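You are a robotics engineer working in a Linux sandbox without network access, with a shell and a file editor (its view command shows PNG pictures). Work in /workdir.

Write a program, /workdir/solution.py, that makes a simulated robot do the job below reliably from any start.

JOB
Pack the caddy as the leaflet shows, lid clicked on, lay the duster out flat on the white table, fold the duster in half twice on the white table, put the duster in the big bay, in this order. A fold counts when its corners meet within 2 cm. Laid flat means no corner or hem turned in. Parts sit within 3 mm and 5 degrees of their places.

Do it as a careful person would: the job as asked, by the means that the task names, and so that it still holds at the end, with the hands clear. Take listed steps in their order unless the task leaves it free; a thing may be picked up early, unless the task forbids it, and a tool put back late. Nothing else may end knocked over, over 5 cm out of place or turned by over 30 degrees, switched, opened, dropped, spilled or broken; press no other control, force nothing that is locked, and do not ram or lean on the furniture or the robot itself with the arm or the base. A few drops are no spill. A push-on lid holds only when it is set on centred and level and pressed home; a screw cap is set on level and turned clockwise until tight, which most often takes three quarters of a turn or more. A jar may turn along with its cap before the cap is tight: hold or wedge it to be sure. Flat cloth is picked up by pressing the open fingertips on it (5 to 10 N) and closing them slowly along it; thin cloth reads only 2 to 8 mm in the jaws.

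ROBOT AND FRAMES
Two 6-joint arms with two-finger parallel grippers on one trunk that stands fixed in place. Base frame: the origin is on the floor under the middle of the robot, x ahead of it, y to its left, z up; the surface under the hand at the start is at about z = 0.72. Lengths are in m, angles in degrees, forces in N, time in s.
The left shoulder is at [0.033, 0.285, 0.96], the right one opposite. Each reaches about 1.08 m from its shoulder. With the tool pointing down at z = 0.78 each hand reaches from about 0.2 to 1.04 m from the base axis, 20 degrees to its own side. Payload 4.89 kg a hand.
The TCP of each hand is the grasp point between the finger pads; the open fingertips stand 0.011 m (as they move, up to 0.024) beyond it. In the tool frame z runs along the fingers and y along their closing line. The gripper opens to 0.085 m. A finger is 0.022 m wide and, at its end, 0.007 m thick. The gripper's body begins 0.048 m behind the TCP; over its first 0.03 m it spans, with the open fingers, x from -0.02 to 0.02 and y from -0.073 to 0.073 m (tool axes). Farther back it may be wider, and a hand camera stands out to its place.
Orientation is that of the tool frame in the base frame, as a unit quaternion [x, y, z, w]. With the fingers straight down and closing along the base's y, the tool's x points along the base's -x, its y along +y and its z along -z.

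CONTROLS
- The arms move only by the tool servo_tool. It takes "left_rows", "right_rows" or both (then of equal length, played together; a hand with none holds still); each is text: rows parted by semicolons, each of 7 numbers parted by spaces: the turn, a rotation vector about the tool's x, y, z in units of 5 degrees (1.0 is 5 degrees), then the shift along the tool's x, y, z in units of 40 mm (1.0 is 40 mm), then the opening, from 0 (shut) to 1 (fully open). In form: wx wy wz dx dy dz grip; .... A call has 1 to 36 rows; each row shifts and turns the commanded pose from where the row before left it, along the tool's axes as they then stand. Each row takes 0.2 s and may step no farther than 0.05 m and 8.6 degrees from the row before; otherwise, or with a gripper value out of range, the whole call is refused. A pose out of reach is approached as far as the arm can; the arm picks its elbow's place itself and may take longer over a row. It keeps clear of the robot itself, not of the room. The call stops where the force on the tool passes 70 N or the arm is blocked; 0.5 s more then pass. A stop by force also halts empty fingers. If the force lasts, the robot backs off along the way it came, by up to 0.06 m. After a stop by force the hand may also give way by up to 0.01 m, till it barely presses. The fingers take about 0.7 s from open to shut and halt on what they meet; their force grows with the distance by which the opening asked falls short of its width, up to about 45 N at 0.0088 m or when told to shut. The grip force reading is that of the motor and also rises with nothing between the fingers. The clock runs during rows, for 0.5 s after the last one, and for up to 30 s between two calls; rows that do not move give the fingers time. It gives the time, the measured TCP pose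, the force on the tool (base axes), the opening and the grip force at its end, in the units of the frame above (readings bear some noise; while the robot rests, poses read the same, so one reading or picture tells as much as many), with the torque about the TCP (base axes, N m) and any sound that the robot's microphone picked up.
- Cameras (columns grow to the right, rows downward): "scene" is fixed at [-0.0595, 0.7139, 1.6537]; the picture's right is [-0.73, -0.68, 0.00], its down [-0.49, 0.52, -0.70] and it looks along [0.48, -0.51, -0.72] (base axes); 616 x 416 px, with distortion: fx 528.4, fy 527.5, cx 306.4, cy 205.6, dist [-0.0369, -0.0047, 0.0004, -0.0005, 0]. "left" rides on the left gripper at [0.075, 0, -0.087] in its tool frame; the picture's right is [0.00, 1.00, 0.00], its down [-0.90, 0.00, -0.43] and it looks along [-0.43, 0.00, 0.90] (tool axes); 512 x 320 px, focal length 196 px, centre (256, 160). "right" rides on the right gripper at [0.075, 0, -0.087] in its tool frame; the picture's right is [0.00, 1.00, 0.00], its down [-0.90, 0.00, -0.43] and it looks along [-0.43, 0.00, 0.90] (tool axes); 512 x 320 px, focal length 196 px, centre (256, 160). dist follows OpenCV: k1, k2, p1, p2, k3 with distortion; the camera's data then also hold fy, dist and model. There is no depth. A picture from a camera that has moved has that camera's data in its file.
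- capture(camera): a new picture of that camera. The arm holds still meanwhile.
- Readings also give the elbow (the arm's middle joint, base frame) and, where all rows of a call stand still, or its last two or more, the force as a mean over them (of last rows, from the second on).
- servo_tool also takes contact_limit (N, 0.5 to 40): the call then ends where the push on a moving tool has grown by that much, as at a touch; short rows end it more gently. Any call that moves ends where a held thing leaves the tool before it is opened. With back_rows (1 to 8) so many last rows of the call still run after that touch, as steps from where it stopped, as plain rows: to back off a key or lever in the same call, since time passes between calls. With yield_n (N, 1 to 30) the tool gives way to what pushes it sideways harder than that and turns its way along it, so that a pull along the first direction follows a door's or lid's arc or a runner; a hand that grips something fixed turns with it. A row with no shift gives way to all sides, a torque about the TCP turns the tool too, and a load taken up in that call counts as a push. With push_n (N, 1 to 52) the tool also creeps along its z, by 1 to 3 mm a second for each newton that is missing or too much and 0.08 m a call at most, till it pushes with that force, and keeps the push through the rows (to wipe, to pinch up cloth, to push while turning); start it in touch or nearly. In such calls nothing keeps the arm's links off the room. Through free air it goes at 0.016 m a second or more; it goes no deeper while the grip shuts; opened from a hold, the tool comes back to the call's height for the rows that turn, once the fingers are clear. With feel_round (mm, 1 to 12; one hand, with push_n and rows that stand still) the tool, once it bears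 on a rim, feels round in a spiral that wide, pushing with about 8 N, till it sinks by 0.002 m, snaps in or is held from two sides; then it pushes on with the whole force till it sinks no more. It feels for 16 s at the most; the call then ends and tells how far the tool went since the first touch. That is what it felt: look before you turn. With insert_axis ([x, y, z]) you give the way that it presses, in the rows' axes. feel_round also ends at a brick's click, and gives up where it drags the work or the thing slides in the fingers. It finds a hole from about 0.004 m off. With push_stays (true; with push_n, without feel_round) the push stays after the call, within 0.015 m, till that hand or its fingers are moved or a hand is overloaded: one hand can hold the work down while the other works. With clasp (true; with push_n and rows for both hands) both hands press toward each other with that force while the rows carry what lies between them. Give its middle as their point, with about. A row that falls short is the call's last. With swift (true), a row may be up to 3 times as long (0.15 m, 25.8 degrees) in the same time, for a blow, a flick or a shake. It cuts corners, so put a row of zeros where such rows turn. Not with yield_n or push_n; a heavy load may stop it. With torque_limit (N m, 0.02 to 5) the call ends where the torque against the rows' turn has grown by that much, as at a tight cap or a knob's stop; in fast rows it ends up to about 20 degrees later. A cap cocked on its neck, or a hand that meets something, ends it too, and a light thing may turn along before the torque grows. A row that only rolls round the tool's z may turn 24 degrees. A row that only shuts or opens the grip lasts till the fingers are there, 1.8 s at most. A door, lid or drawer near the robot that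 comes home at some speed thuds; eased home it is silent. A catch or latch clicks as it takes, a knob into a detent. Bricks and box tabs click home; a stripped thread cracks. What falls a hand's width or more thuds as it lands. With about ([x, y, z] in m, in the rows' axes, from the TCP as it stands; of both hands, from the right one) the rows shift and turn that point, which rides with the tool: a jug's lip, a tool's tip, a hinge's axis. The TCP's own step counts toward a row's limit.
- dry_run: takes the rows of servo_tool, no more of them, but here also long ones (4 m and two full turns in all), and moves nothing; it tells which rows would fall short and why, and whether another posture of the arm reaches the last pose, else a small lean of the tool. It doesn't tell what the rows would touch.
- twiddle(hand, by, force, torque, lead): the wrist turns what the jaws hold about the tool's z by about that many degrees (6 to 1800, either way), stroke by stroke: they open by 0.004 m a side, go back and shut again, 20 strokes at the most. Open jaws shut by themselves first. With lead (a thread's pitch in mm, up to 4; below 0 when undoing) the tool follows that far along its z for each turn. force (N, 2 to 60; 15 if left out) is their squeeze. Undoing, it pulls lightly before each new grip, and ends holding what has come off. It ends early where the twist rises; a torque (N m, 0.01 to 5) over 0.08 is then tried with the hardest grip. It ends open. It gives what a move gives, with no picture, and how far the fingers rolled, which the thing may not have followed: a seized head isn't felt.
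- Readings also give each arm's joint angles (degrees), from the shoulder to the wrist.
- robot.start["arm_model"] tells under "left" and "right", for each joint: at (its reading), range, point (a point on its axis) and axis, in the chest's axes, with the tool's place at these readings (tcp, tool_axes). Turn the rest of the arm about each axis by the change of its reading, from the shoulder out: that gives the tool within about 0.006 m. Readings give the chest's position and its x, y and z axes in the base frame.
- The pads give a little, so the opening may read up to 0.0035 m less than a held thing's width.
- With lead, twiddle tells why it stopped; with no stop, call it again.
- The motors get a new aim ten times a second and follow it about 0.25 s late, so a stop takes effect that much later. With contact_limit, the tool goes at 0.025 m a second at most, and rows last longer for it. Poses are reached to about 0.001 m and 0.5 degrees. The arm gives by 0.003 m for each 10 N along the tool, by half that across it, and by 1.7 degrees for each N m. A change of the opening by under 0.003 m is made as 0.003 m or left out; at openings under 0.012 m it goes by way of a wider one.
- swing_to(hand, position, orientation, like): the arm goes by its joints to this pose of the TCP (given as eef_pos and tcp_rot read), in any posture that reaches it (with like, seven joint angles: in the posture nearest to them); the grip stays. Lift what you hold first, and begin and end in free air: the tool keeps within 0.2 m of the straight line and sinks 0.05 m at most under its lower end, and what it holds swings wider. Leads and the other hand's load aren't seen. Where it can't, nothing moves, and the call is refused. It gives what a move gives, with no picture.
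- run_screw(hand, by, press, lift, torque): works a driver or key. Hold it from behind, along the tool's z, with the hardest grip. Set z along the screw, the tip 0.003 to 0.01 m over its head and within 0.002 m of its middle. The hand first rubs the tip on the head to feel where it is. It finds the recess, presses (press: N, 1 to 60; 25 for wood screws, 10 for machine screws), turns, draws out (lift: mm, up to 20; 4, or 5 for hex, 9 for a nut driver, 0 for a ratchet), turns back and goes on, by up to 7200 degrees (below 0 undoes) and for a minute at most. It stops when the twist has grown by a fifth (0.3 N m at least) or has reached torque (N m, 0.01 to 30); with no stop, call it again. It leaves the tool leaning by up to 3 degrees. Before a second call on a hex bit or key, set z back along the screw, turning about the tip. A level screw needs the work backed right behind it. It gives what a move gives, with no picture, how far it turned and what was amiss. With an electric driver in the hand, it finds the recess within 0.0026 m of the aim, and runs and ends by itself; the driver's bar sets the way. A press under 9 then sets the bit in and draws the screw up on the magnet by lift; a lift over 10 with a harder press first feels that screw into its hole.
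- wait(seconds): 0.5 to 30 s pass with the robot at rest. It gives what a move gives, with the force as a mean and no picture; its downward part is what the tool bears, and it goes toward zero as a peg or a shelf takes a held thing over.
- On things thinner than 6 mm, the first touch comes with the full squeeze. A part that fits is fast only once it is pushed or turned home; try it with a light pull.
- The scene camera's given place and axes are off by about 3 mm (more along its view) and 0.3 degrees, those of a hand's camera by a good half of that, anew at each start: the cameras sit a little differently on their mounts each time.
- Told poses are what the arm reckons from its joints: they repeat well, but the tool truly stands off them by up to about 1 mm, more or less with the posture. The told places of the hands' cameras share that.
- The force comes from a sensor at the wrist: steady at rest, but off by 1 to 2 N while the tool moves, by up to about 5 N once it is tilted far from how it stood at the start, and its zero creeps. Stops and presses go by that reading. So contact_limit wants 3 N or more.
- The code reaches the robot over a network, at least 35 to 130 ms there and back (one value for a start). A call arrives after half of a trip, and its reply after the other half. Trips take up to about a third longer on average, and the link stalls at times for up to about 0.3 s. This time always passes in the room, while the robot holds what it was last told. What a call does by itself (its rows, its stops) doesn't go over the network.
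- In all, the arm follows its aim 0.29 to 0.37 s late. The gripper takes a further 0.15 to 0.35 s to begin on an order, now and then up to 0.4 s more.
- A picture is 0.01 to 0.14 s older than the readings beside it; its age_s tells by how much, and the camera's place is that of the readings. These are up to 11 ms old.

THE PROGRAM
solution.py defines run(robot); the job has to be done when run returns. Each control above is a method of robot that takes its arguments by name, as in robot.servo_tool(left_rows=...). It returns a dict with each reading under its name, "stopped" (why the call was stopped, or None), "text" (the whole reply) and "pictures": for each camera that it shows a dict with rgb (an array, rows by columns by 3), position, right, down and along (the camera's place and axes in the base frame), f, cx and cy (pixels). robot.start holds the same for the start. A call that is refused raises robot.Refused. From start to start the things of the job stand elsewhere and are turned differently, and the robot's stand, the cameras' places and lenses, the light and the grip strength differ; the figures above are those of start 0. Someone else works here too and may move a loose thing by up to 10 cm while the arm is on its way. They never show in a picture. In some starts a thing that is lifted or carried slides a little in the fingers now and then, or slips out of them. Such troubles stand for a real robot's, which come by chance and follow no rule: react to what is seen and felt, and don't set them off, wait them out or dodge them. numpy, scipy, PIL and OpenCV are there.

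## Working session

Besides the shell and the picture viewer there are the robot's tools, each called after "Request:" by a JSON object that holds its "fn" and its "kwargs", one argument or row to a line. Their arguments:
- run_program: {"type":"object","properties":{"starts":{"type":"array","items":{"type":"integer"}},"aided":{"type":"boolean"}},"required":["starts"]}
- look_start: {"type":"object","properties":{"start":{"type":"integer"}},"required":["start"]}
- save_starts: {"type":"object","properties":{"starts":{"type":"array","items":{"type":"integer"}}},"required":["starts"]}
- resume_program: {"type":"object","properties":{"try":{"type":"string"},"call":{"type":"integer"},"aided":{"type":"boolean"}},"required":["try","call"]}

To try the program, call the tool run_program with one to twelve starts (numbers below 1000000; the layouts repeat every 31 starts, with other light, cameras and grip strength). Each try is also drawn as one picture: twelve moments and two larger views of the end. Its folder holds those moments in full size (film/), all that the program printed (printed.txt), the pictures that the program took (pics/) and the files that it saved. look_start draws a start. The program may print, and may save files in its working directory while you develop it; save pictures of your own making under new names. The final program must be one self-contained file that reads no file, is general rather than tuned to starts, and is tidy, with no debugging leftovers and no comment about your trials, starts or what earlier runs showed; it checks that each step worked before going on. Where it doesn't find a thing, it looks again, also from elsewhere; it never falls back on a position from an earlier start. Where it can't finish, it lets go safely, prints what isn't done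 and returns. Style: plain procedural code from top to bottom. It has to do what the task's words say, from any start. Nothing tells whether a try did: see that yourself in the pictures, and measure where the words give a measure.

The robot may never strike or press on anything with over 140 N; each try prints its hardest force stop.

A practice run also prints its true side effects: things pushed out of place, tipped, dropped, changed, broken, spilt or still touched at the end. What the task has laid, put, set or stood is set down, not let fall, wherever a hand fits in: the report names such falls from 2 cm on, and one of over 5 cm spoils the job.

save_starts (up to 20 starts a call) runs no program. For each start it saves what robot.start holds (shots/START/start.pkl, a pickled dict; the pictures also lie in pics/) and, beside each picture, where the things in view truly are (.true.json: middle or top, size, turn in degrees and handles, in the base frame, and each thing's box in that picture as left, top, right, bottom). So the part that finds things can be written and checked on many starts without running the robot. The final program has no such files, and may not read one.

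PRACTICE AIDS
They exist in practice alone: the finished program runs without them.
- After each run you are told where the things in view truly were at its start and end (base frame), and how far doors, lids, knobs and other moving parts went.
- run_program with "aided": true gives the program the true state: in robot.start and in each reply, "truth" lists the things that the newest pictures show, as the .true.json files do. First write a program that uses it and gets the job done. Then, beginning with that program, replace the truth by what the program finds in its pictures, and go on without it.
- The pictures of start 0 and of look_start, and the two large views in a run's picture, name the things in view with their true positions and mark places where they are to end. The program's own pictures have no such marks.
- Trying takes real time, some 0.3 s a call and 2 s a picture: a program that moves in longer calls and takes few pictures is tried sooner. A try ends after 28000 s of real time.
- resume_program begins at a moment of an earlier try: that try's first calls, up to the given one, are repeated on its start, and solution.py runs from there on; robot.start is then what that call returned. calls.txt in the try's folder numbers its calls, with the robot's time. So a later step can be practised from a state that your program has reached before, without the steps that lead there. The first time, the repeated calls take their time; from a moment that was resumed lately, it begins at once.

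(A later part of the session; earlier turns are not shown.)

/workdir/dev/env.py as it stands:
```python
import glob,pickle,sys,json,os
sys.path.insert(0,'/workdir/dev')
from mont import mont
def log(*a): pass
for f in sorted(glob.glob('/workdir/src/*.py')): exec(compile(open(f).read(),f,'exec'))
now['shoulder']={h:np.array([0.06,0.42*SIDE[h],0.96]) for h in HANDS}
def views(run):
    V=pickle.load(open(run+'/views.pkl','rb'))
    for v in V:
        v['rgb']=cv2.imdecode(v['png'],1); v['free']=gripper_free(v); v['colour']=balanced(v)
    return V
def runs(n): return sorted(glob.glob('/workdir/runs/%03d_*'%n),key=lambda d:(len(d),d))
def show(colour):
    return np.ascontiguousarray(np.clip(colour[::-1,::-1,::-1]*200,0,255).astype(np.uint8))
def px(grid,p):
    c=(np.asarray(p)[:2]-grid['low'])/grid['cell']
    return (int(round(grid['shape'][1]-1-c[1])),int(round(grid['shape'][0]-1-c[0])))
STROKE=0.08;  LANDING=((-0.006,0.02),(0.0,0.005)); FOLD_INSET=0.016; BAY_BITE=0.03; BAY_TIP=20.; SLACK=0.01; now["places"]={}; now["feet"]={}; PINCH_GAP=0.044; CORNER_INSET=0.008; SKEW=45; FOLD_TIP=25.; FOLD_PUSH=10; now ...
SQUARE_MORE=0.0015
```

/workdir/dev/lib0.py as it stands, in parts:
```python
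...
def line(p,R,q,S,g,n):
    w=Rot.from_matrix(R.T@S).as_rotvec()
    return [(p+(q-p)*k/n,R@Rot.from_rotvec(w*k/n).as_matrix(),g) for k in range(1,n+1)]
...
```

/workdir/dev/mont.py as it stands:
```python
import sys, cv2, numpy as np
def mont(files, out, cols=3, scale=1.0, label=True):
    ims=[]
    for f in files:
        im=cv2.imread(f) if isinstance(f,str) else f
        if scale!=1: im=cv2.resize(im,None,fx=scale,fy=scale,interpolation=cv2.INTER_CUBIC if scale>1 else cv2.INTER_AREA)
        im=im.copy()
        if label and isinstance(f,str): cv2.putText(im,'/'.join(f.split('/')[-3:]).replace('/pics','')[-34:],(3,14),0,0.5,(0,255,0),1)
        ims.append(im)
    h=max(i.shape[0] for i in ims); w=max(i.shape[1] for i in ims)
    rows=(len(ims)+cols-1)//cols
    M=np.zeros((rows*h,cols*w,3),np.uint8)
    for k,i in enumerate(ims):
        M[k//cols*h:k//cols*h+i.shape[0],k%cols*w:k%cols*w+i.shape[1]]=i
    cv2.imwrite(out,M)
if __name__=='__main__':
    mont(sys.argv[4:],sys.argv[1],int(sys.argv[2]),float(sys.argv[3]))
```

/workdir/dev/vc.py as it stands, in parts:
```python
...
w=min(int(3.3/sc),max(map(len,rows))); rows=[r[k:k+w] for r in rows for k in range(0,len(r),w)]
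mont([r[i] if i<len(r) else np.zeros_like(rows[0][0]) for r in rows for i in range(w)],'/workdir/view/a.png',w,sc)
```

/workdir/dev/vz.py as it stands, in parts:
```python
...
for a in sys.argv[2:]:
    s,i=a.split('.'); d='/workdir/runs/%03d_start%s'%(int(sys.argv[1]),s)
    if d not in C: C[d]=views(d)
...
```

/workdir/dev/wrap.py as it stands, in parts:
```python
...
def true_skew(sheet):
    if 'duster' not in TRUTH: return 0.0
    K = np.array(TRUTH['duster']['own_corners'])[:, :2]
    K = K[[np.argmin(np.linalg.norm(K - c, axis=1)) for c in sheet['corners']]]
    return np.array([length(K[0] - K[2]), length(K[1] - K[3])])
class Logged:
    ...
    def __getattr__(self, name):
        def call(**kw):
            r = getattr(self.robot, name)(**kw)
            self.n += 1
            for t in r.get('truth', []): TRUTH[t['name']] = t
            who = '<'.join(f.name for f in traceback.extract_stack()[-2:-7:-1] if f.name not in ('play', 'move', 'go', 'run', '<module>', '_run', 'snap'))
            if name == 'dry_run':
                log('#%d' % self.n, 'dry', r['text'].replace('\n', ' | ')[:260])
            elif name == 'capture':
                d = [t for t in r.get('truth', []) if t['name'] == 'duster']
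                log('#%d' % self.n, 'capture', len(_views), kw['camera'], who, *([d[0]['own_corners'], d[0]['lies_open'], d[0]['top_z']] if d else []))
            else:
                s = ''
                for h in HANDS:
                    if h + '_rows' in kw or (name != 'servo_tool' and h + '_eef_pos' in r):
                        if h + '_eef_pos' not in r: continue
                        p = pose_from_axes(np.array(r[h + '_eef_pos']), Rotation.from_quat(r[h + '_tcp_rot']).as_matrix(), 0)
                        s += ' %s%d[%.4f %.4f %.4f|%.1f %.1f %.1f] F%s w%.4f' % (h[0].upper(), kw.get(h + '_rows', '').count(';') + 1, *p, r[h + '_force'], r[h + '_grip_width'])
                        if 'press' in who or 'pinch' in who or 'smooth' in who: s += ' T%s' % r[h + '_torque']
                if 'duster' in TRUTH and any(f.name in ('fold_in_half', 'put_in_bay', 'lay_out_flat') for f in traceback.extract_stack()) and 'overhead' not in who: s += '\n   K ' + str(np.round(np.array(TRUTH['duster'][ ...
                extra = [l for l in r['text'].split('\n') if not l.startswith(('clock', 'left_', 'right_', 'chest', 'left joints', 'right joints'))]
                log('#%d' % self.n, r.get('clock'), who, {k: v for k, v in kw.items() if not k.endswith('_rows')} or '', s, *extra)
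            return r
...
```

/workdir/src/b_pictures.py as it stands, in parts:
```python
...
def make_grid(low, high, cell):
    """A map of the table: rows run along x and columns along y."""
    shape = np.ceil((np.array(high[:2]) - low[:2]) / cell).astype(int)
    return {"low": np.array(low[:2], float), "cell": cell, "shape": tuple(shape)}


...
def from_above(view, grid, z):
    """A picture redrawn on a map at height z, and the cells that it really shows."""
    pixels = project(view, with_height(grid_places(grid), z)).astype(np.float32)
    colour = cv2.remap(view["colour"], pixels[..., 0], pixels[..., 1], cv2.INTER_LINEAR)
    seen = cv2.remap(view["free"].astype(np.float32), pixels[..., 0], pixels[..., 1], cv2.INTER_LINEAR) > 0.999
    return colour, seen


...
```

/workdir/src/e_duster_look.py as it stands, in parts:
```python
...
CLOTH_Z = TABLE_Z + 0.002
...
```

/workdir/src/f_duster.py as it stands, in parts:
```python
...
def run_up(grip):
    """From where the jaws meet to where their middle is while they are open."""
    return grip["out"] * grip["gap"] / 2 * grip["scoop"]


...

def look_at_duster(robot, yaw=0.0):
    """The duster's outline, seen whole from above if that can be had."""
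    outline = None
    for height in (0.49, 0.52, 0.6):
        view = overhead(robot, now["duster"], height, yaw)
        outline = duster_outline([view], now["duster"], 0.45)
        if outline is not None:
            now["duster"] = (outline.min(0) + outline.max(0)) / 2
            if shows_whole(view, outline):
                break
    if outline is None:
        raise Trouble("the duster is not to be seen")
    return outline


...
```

```bash
cd /workdir && cat > dev/vo.py <<'E'
from env import *
# vo.py run start [first last]: all overhead views of a try with the planned grips
d='/workdir/runs/%03d_start%s'%(int(sys.argv[1]),sys.argv[2]); V=views(d); ims=[]
for i,v in enumerate(V):
    if 'look_at_duster' not in v['who']: continue
    if len(sys.argv)>3 and not int(sys.argv[3])<=i<=int(sys.argv[4]): continue
    t=v['truth']['duster']; c=np.array(t['centre'][:2]); h=0.21
    g=make_grid(c-h,c+h,h/160)
    col=from_above(v,g,CLOTH_Z)[0]; im=show(np.clip((col-0.35)*1.6+0.35,0,9))
    for k in t['own_corners']: cv2.circle(im,px(g,k),3,(0,0,255) if k[2]<0.7235 else (255,0,255),1)
    if 'lay' in v:
        for hand,q in v['lay']['grips'].items():
            a=q['at']+run_up(q); cv2.line(im,px(g,a-q['out']*q['gap']/2),px(g,a+q['out']*q['gap']/2),(255,0,0) if hand=='left' else (0,120,0),2)
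    cv2.putText(im,'%d %.2f'%(i,t['lies_open']),(2,14),0,0.5,(0,0,0),1); ims.append(im)
mont(ims[:12],'/workdir/view/a.png',4,1)
E
cd dev && python3 vo.py 20 184
```

```text
(no output)
```

View /workdir/view/a.png

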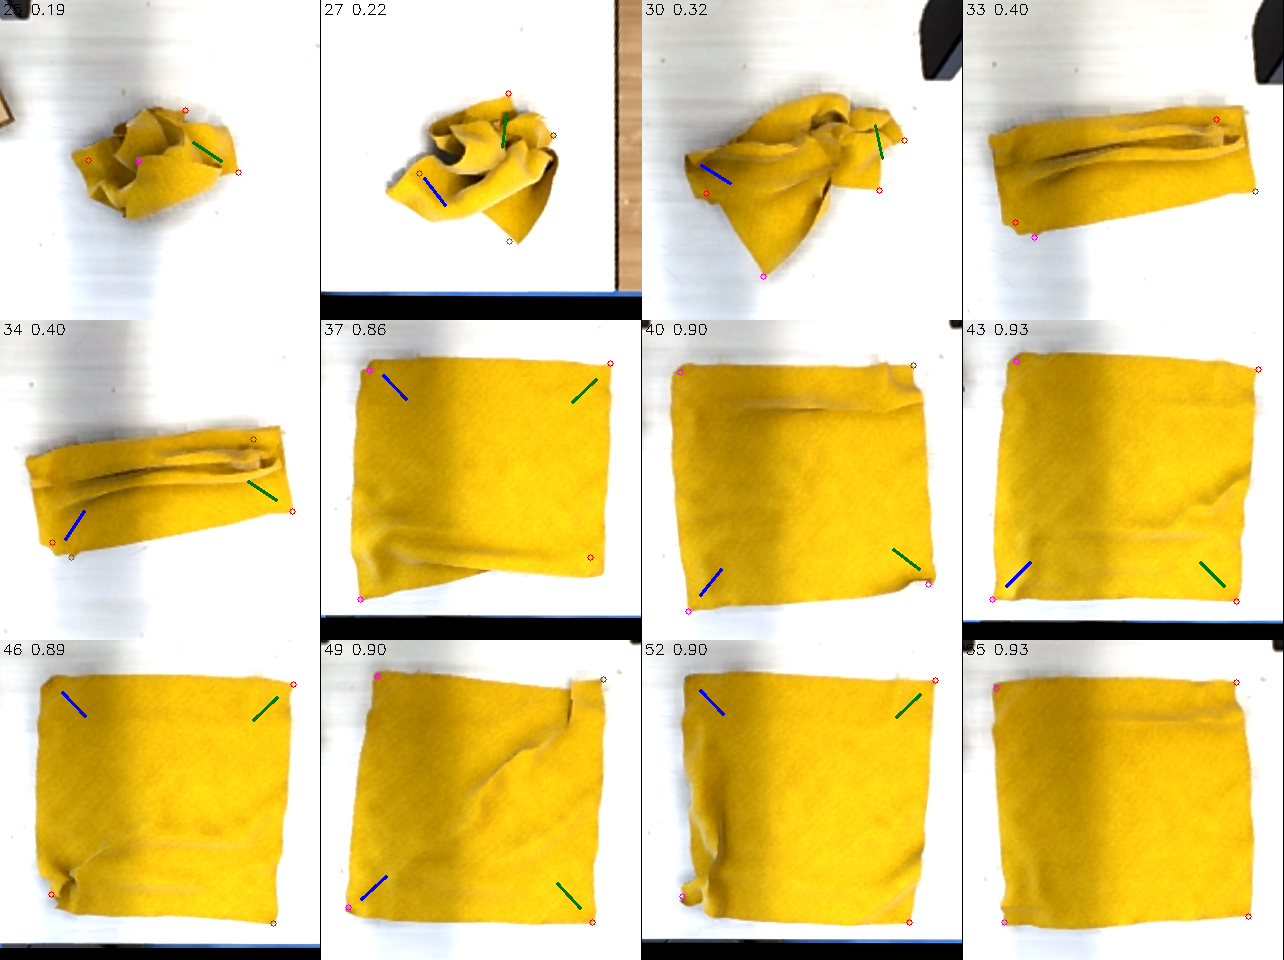

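```bash
cd /workdir && cat > dev/vr.py <<'E'
from env import *
# vr.py run start.view... : raw hand pictures
ims=[]; C={}
for a in sys.argv[2:]:
    s,i=a.split('.'); d='/workdir/runs/%03d_start%s'%(int(sys.argv[1]),s)
    if d not in C: C[d]=views(d)
    v=C[d][int(i)]; im=np.ascontiguousarray(v['rgb'][40:280,96:416,::-1]); cv2.putText(im,a+' '+v['hand'][0],(2,14),0,0.5,(0,0,255),1); ims.append(im)
mont(ims,'/workdir/view/a.png',4,1)
E
cd dev && python3 vr.py 20 184.38 184.39 184.41 184.42 184.44 184.45 184.47 184.48 184.50 184.51 184.53 184.54; cd ..; awk '/^LAY 43 /{f=1} /^LAY 46 /{f=0} f' runs/020_start184/log.txt | grep -v '^   K' | sed -E 's/<lay_out_flat//' | cut -c1-230 | head -24
```

```text
LAY 43 [1.1036, 0.3175, 45.0] cost 1.8543 way [-1.0, 0.0] spin 0.0784 [0.4339, -0.1072, 0.749, -135.0784, 0.0, 0.0] [0.4336, -0.3306, 0.749, 134.9216, 0.0, 0.0]
#223 471.2 reach_for   L22[0.4344 -0.1085 0.8002|-135.0 -0.1 0.1] F[0.0, 0.7, 0.1] w0.0440 R22[0.4338 -0.3312 0.8005|135.0 -0.1 0.0] F[0.6, -0.2, 0.5] w0.0440
#224 472.4 pinch<scoop_in_turn   L2[0.4185 -0.0915 0.7488|-135.4 0.3 -0.1] F[-0.2, 0.2, -0.2] w0.0440 T[-0.03, -0.04, 0.01]
#225 475.9 pinch<scoop_in_turn {'push_n': 8}  L14[0.4331 -0.1070 0.7451|-134.9 -0.1 0.3] F[-2.0, 2.0, 7.7] w0.0016 T[0.01, -0.06, 0.0]
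#226 477.1 pinch<scoop_in_turn   L2[0.4343 -0.1066 0.7474|-134.9 -0.1 0.1] F[-0.6, 0.4, 0.2] w0.0012 T[-0.06, -0.08, 0.01]
PINCH left 0.044 8 0.0012
#227 478.3 pinch<scoop_in_turn   R2[0.4181 -0.3464 0.7495|135.0 0.0 0.1] F[0.6, 0.0, 0.3] w0.0440 T[0.01, 0.11, 0.02]
#228 481.8 pinch<scoop_in_turn {'push_n': 8}  R14[0.4332 -0.3302 0.7453|134.8 0.0 -0.3] F[6.2, -0.7, 10.6] w0.0020 T[-0.04, 0.1, 0.01]
#229 483.0 pinch<scoop_in_turn   R2[0.4332 -0.3301 0.7500|134.8 -0.1 -0.2] F[-0.1, 0.2, -0.4] w0.0020 T[-0.02, -0.01, 0.0]
PINCH right 0.044 8 0.002
#230 487.8 carry_out   L20[0.8061 -0.1256 1.0792|-135.2 17.0 -12.3] F[-2.1, -1.8, -0.5] w0.0012 R20[0.8074 -0.3406 1.0767|134.8 -0.1 -0.2] F[0.5, -0.1, -0.2] w0.0020
#231 489.3 carry_out   L4[0.8073 -0.1257 1.0778|-134.9 17.0 -12.7] F[-2.3, -1.7, -0.8] w0.0012 R4[0.8075 -0.3409 1.0778|135.3 -0.1 0.3] F[0.2, -0.2, -0.3] w0.0020
#232 493.7 carry_out   L18[0.4719 -0.1256 0.7814|-135.0 0.0 -0.1] F[0.4, -0.1, 0.2] w0.0008 R18[0.4728 -0.3417 0.7806|134.8 0.1 0.1] F[0.5, -0.4, -0.5] w0.0020
#233 495.9 carry_out   L7[0.4972 -0.1502 0.7505|-135.0 -0.2 -0.2] F[-0.7, 0.5, 0.3] w0.0000 R7[0.4969 -0.3165 0.7514|135.3 0.1 -0.0] F[0.3, 0.0, 0.1] w0.0020
#234 498.5 carry_out   L9[0.4479 -0.1265 0.7482|-135.0 -0.1 0.3] F[0.7, 0.2, 0.7] w0.0000 R9[0.4474 -0.3402 0.7479|134.8 -0.3 -0.0] F[1.0, -0.6, 0.2] w0.0020
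#235 capture 44 left carry_out [[0.7, -0.428, 0.721], [0.425, -0.365, 0.721], [0.429, -0.114, 0.721], [0.7, -0.106, 0.733]] 0.84 0.739
#236 capture 45 right carry_out [[0.7, -0.428, 0.721], [0.425, -0.365, 0.721], [0.429, -0.114, 0.721], [0.7, -0.106, 0.733]] 0.84 0.74
#237 501.9 smooth<smooth_out {'push_n': 6}  L12[0.4263 -0.1049 0.7403|-135.0 0.2 0.1] F[0.8, -1.0, 4.1] w0.0608 T[-0.09, -0.15, 0.01]
#238 505.1 smooth<smooth_out {'push_n': 6}  R12[0.4262 -0.3619 0.7398|135.0 0.2 0.2] F[0.8, 1.5, 3.4] w0.0604 T[0.03, 0.01, 0.02]
#239 506.1 smooth_out   L1[0.4260 -0.1044 0.7778|-135.0 0.0 0.3] F[0.4, 0.8, 0.1] w0.0600 T[-0.11, 0.06, -0.01] R1[0.4258 -0.3619 0.7781|134.9 0.0 -0.0] F[1.3, -0.3, 0.2] w0.0600 T[0.06, 0.21, 0.01]
#240 511.5 overhead<look_at_duster   L23[0.4493 0.4489 1.0814|0.1 0.1 0.1] F[-0.4, 0.3, -0.3] w0.0853 R23[0.6288 -0.2326 1.1112|0.1 -10.2 -0.4] F[0.9, -0.3, 0.2] w0.0848
#241 capture 46 right overhead<look_at_duster [[0.698, -0.425, 0.721], [0.384, -0.399, 0.721], [0.422, -0.107, 0.721], [0.697, -0.104, 0.733]] 0.89 0.738
SHEET lay 0.9206 [0.3201, 0.3345, 0.3099, 0.312] [0.0002, 0.0112, 0.0136, 0.0297] [0.0036, 0.0026, 0.0057, 0.002]
SKEW -0.0 [0.4301, 0.4211]
```

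View /workdir/view/a.png

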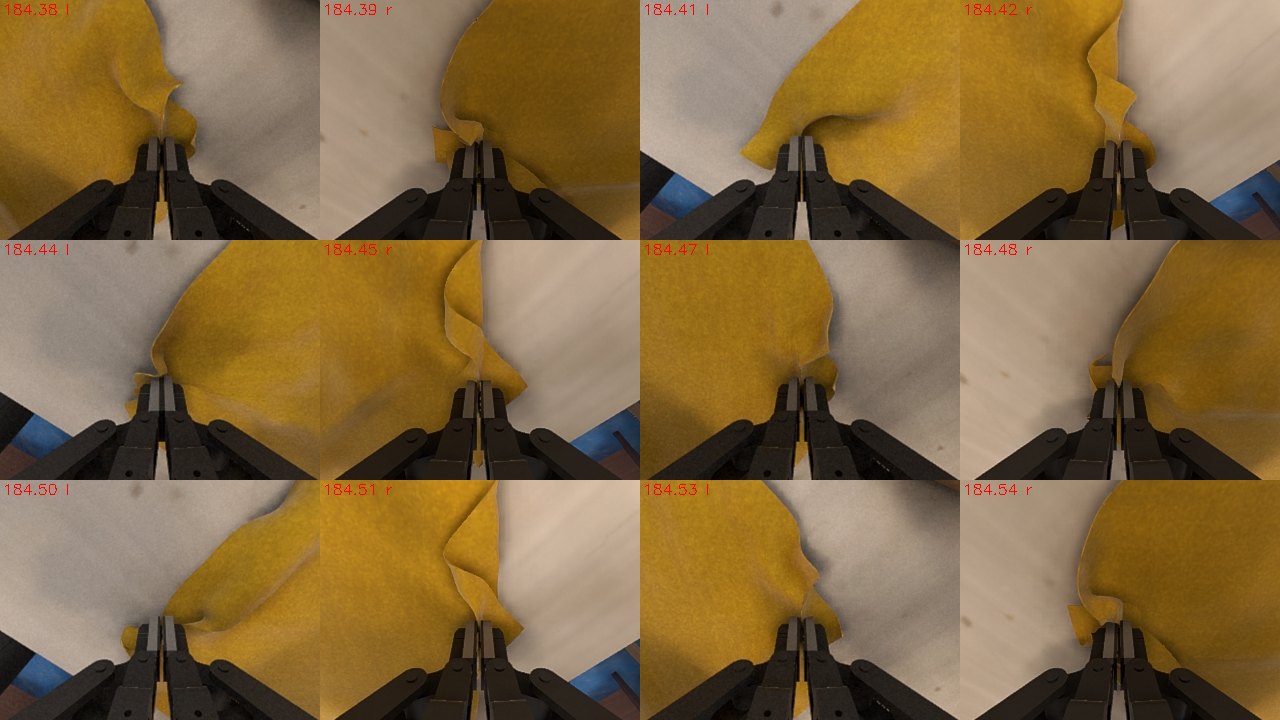

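```bash
cd /workdir/dev && python3 vo.py 20 183 && cp ../view/a.png ../view/b.png && python3 vo.py 20 186; cd ..; grep -B3 -A1 'passed its limit' runs/020_start186/log.txt | grep '^#' | head -8 | cut -c1-200
```

```text
#115 238.7 smooth<smooth_out<lay_out_flat {'push_n': 14}  L12[0.3227 -0.1084 0.7402|-80.0 0.8 -5.0] F[2.3, 1.1, 14.8] w0.0598 T[0.07, -0.23, -0.03]
#116 240.1 smooth<smooth_out<lay_out_flat {'push_n': 14}  R12[0.3521 -0.2853 0.7481|145.1 -3.8 7.0] F[-0.5, -1.0, 3.2] w0.0144 T[0.01, 0.03, -0.02]
#117 241.8 smooth_out<lay_out_flat   L1[0.3227 -0.1086 0.7800|-79.9 0.9 -5.0] F[-0.6, 0.0, -0.3] w0.0612 T[0.0, -0.1, -0.01] R1[0.3518 -0.2850 0.7863|145.1 -3.8 7.3] F[0.5, 0.2, -0.7] w0.0601 T[-0.01,
#125 259.8 pinch<scoop_in_turn   R2[0.3859 -0.3201 0.7536|38.5 -0.3 10.8] F[0.3, -0.2, 0.4] w0.0436 T[0.01, 0.04, 0.02]
#126 263.7 pinch<scoop_in_turn<lay_out_flat {'push_n': 14}  R14[0.3732 -0.3010 0.7483|38.1 -0.1 10.3] F[1.5, 0.1, 3.0] w0.0014 T[-0.09, 0.11, 0.05]
#127 264.8 pinch<scoop_in_turn<lay_out_flat   R2[0.3727 -0.3009 0.7510|38.1 0.0 10.5] F[0.1, -0.3, -0.4] w0.0014 T[0.05, 0.0, 0.01]
#187 404.8 pinch<scoop_in_turn   R2[0.3738 -0.3144 0.7493|133.3 -0.0 1.4] F[0.3, 0.1, -0.1] w0.0446 T[-0.02, 0.04, 0.02]
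#188 407.8 pinch<scoop_in_turn<lay_out_flat {'push_n': 14}  R14[0.3849 -0.3045 0.7466|133.2 0.4 0.8] F[1.4, 0.4, 1.8] w0.0022 T[-0.06, 0.13, 0.01]
```

View /workdir/view/a.png

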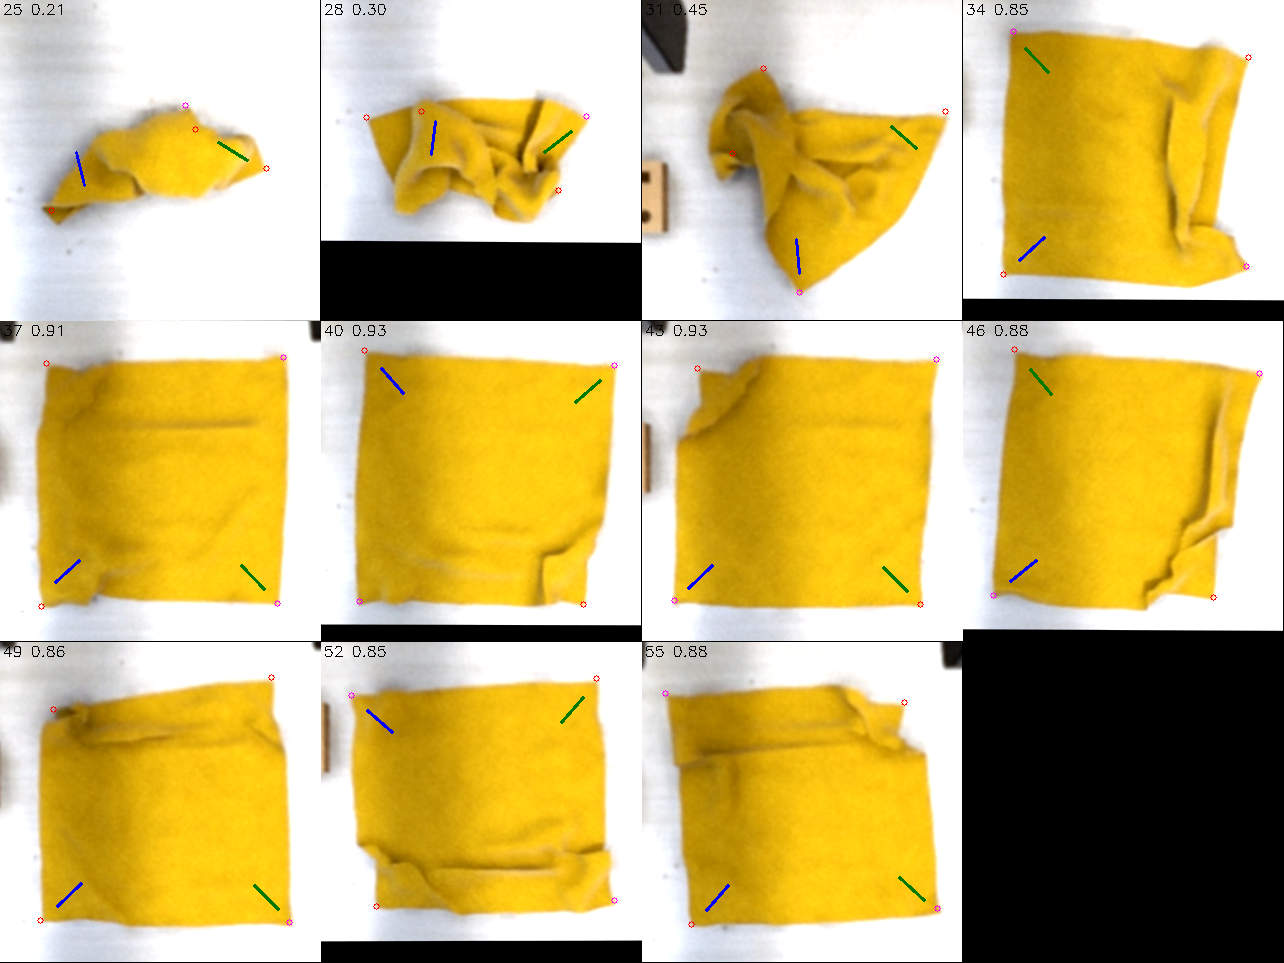

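View /workdir/view/b.png

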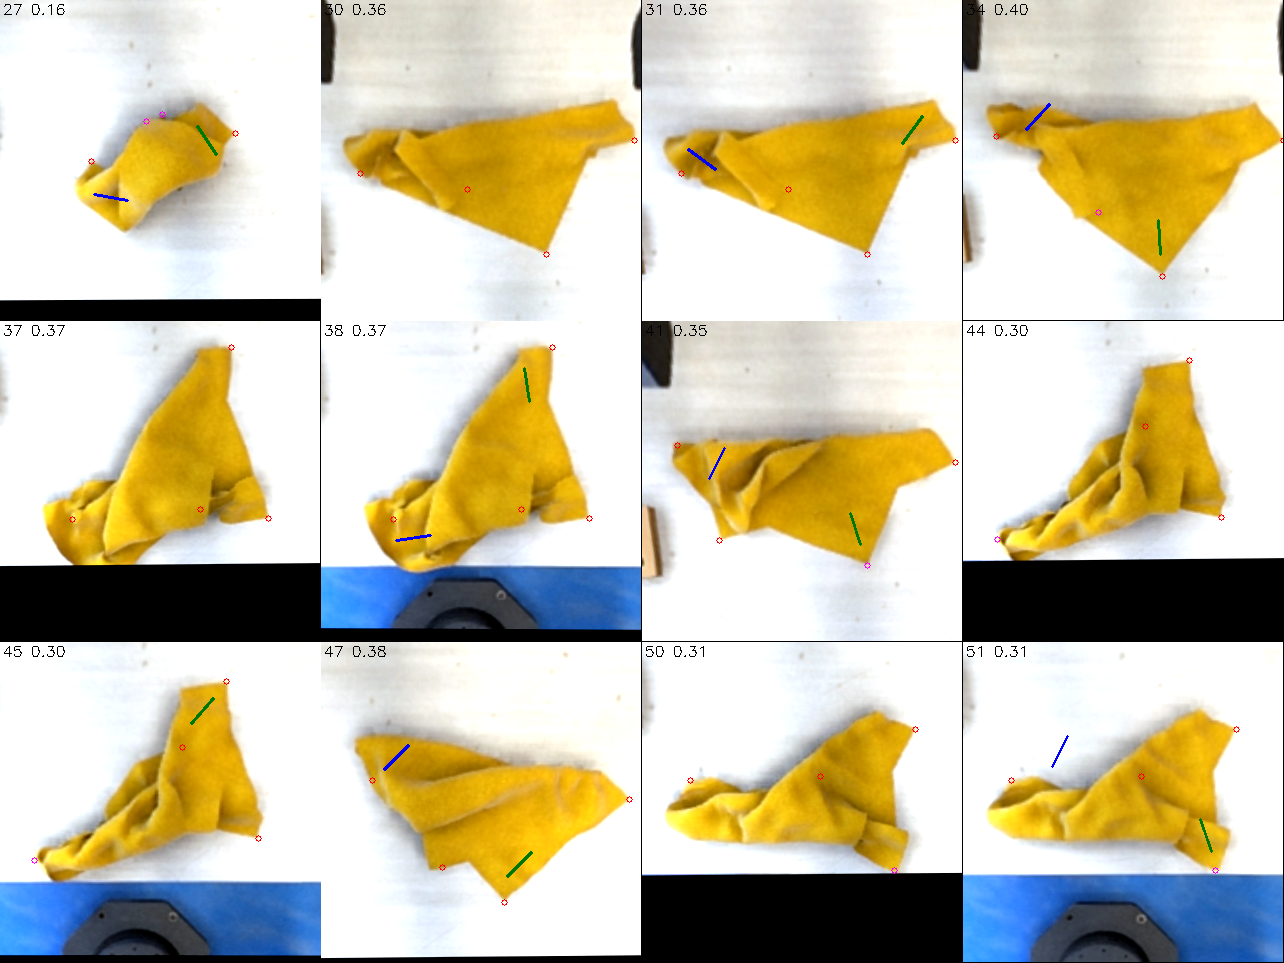

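```bash
cd /workdir; wc -l src/*.py dev/x4.py; cat src/a_motion.py; cat dev/x4.py
```

```text
  258 src/a_motion.py
  109 src/b_pictures.py
  380 src/c_things.py
  518 src/d_packing.py
   93 src/e_duster_look.py
  498 src/f_duster.py
   18 dev/x4.py
 1874 total
"""Pack the polishing caddy, then lay out the duster, fold it twice and put it in the big bay."""
import math

import cv2
import numpy as np
from scipy import ndimage
from scipy.optimize import least_squares
from scipy.spatial.transform import Rotation

HANDS = ("left", "right")
SIDE = {"left": 1.0, "right": -1.0}
TABLE_Z = 0.72
FULL_OPEN = 0.085
CAMERA_ON_TOOL = np.array([0.075, 0.0, -0.087])

# What the program knows: the newest readings, what each hand was last told, and what it has seen.
now = {}


class Trouble(Exception):
    """A step that could not be done."""


# ---------------------------------------------------------------- geometry
# A pose is [x, y, z, yaw, lean x, lean y]: the TCP, the turn about the fingers' axis (0: closing
# along the base's y), and the degrees by which the fingers point ahead and to the left of down.

def unit(v):
    v = np.asarray(v, float)
    return v / max(np.linalg.norm(v), 1e-12)


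def length(v):
    return float(np.linalg.norm(v))


def heading(v):
    return math.degrees(math.atan2(v[1], v[0]))


def toward(degrees):
    return np.array([math.cos(math.radians(degrees)), math.sin(math.radians(degrees))])


def leftward(v):
    return np.array([-v[1], v[0]])


def wrap(angle, period=360.0):
    return (angle + period / 2) % period - period / 2


def turn(vector_in_degrees):
    return Rotation.from_rotvec(vector_in_degrees, degrees=True).as_matrix()


def pose(xy, z, yaw=0.0, lean=(0.0, 0.0)):
    return np.array([xy[0], xy[1], z, yaw, lean[0], lean[1]], float)


def raised(p, by):
    return p + [0, 0, by, 0, 0, 0]


def at_height(p, z):
    return raised(p, z - p[2])


def shifted(p, by):
    return p + [by[0], by[1], 0, 0, 0, 0]


def spun(v, degrees):
    v, (c, s) = np.asarray(v, float), toward(degrees)
    return np.stack([c * v[..., 0] - s * v[..., 1], s * v[..., 0] + c * v[..., 1]], -1)


def axes(p):
    return turn([p[5], -p[4], 0]) @ turn([0, 0, p[3]]) @ np.diag([-1.0, 1.0, -1.0])


def pose_from_axes(position, frame, near_yaw):
    z = frame[:, 2]
    lean = unit(z[:2]) * math.degrees(math.atan2(length(z[:2]), -z[2]))
    upright = turn([lean[1], -lean[0], 0]).T @ frame
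    return pose(position, position[2], near_yaw + wrap(heading(-upright[:, 0]) - near_yaw), lean)


def tip_length(width):
    """How far the fingertips stand beyond the TCP at an opening; they swing on an arc."""
    return math.sqrt(0.057 ** 2 - (width / 2 - 0.006) ** 2) - 0.0327


def tips_pose(xy, z, yaw, lean, gap):
    """The pose that puts the lowest edge of the fingertips at height z over xy."""
    p = pose(xy, z, yaw, lean)
    frame = axes(p)
    p[:3] -= frame[:, 2] * tip_length(gap)
    return raised(p, 0.011 * abs(frame[2, 0]) + (gap / 2 + 0.007) * abs(frame[2, 1]))


def arm_stretch(hand, p):
    """For a pose: how far the wrist is from the shoulder, and the angle of the last joint."""
    frame = axes(p)
    wrist = p[:3] - 0.242 * frame[:, 2] - now["shoulder"][hand]
    offset = math.degrees(math.asin(min(1.0, 0.134 / length(wrist[:2]))))
    ahead = toward(heading(wrist) + SIDE[hand] * offset)
    across = np.append(leftward(ahead), 0.0)
    link = unit(np.cross(frame[:, 2], across))
    inner = wrist - 0.1 * link
    roll = math.degrees(math.atan2(-link @ frame[:, 1], -link @ frame[:, 0]))
    rough = p[3] - heading(ahead)
    return math.hypot(inner[:2] @ ahead, inner[2]), rough + wrap(roll - rough)


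def reachable(hand, p):
    stretch, roll = arm_stretch(hand, p)
    return 0.165 < stretch < 0.805 and abs(roll) < 168


def outward(hand, p):
    return unit(p[:2] - now["shoulder"][hand][:2])


def leaned_to_reach(hand, p):
    """The pose, with the fingers pointing away from the shoulder or toward it as far as is needed to reach it."""
    way = outward(hand, p) * (1 if arm_stretch(hand, p)[0] > 0.5 else -1)
    for extra in range(0, 46, 3):
        leaned = np.concatenate([p[:4], p[4:] + extra * way])
        if 0.16 < arm_stretch(hand, leaned)[0] < 0.8:
            break
    return leaned


def level_poses(hand, xy, z, yaw, gap, lean=(0.0, 0.0), stroke=(0.0, 0.0), most=35):
    """The poses that have both fingertips level over xy and stay in reach through a stroke, the most upright first."""
    for extra in sorted(range(-most, most + 1, 5), key=abs):
        p = tips_pose(xy, z, yaw, np.array(lean) + toward(yaw) * extra, gap)
        if reachable(hand, p) and reachable(hand, shifted(p, stroke)):
            yield p


def level_pose(*arguments):
    return next(level_poses(*arguments), None)


def rest_pose(hand):
    return pose([0.45, 0.45 if hand == "left" else -0.57], 1.08)


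# ---------------------------------------------------------------- moving

def note(reply):
    now.update({key: value for key, value in reply.items() if key != "pictures"})
    now["clicks"] += sum(sound in line for line in reply.get("text", "").splitlines() if line.startswith("heard")
                         for sound in ("snap", "click"))
    return reply


def where(hand):
    frame = Rotation.from_quat(now[hand + "_tcp_rot"]).as_matrix()
    return pose_from_axes(np.array(now[hand + "_eef_pos"]), frame, now["yaw"][hand])


def tips(hand):
    p = where(hand)
    return p[:3] + axes(p)[:, 2] * tip_length(width(hand))


def width(hand):
    return now[hand + "_grip_width"]


def force(hand):
    return np.array(now[hand + "_force"])


def row_text(a, b, opening):
    frame = axes(a)
    spin = Rotation.from_matrix(frame.T @ axes(b)).as_rotvec(degrees=True) / 5
    shift = frame.T @ (b[:3] - a[:3]) / 0.04
    return " ".join("%.5f" % v for v in (*spin, *shift, min(1.0, max(0.0, opening / FULL_OPEN))))


def play(robot, paths, **options):
    """Play, for each hand, a list of (pose, opening), one a row. Gives why it stopped, or None."""
    count = len(next(iter(paths.values())))
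    last = {hand: where(hand) for hand in paths}
    for first in range(0, count, 36):
        rows = {}
        for hand, path in paths.items():
            texts = []
            for p, opening in path[first:first + 36]:
                texts.append(row_text(last[hand], p, opening))
                last[hand], now["opening"][hand] = p, opening
            rows[hand + "_rows"] = ";".join(texts)
        reply = note(robot.servo_tool(**rows, **options))
        for hand in paths:
            now["yaw"][hand] = (now["yaw"][hand] + last[hand][3]) / 2
            now["yaw"][hand] = where(hand)[3]
        if reply["stopped"]:
            return reply["stopped"]
    return None


def move(robot, routes, speed=0.22, rest=0, opening=None, **options):
    """Move the hands together through their lists of poses, with a soft start and end."""
    routes = {hand: np.vstack([where(hand), route]) for hand, route in routes.items()}
    cost = np.zeros(len(next(iter(routes.values()))) - 1)
    for route in routes.values():
        legs = np.diff(route, axis=0)
        turning = np.abs(legs[:, 3]) + np.linalg.norm(legs[:, 4:], axis=1)
        cost = np.maximum(cost, np.maximum(np.linalg.norm(legs[:, :3], axis=1) / (0.2 * speed), turning / 8.3))
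    marks = np.concatenate([[0.0], np.cumsum(cost + 1e-6)])
    strides = np.ones(max(1, math.ceil(marks[-1])))
    if marks[-1] > 2:
        strides = np.concatenate([[0.5], strides[1:], [0.5]])
    times = np.cumsum(np.concatenate([strides, np.zeros(rest)])) / strides.sum() * marks[-1]
    paths = {}
    for hand, route in routes.items():
        gap = now["opening"][hand] if opening is None else opening
        paths[hand] = [(p, gap) for p in np.stack([np.interp(times, marks, c) for c in route.T], 1)]
    return play(robot, paths, **options)


def miss(hand, p):
    """How far the hand is from a pose, with 1 degree counted as 1 mm."""
    error = where(hand) - p
    return max(length(error[:3]), length(error[3:]) / 1000)


def go(robot, routes, **options):
    """Move through free air and make sure that the hands got there."""
    stopped = move(robot, routes, **options)
    ends = {hand: np.atleast_2d(route)[-1] for hand, route in routes.items()}
    if not stopped and any(miss(hand, end) > 0.006 for hand, end in ends.items()):
        stopped = move(robot, ends, **{**options, "rest": 1})
    if stopped or any(miss(hand, end) > 0.008 for hand, end in ends.items()):
        raise Trouble("the arm did not get where it was sent" + (" (%s)" % stopped if stopped else ""))


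def set_jaws(robot, hands, opening, rows=1, **options):
    paths = {}
    for hand in hands:
        gaps = np.linspace(min(width(hand), FULL_OPEN), opening, rows + 1)[1:]
        paths[hand] = [(where(hand), gap) for gap in gaps]
    return play(robot, paths, **options)


def begin(robot):
    now.clear()
    now.update({"clicks": 0, "places": {}, "feet": {}, "in holder": {"brush", "stick"}, "packed": [], "jaws off": 0.0, "felt": 0.0})
    note(robot.start)
    now["mount"] = {hand: np.zeros(6) for hand in HANDS}
    now["yaw"] = {hand: 0.0 for hand in HANDS}
    now["opening"] = {hand: FULL_OPEN for hand in HANDS}
    chest = np.array(robot.start["chest position"])
    now["shoulder"] = {hand: chest + [0.06, 0.42 * SIDE[hand], 0.0] for hand in HANDS}
def meet(tag):
    K = np.array(TRUTH['duster']['own_corners'])
    log('MEET', tag, sorted(round(length(K[i] - K[j]) * 1000) for i in range(4) for j in range(i)), TRUTH['duster']['lies_open'], TRUTH['duster']['top_z'])
def run(robot):
    global PINCH_ROWS, PINCH_PUSH, PINCH_GAP, SPREAD_PUSH, STROKE, CORNER_INSET, SKEW, SLACK, ROUNDS, FOLD_TIP, FOLD_PUSH, BAY_BITE, BAY_TIP, FOLD_INSET, SQUARE_MORE
    begin(robot)
    seed = int(robot.start['pictures']['scene']['rgb'].astype(int).sum()); rng = np.random.default_rng(seed)
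    PINCH_ROWS = 10; PINCH_PUSH = int(rng.choice([8, 14])); PINCH_GAP = 0.044; SLACK = 0.008; FOLD_TIP = 25.0; SKEW = 45; BAY_BITE = 0.03; BAY_TIP = 10.0; ROUNDS = 11
    CORNER_INSET = float(rng.choice([0.023, 0.036, 0.048])); SQUARE_MORE = 0.0025
    SPREAD_PUSH = int(rng.choice([6, 14])); STROKE = 0.06
    FOLD_INSET = 0.016; FOLD_PUSH = 12; gap1 = float(rng.choice([0.03, 0.054])); gap2 = 0.032
    log('PARAMS', 'in', CORNER_INSET, 'pinch', PINCH_PUSH, 'spread', SPREAD_PUSH, 'gap1', gap1)
    pack_caddy(robot)
    find_work_spot(robot)
    lay_out_flat(robot); sheet = measure_sheet(robot); meet('flat')
    sheet = fold_in_half(robot, sheet, (225, 45, 240, 60, 180, 0), gap1, 0.001); meet('fold1')
    sheet = fold_in_half(robot, sheet, (180, 150, 210, 0), gap2, 0.001); meet('fold2')
    put_in_bay(robot, sheet); meet('bay')
```

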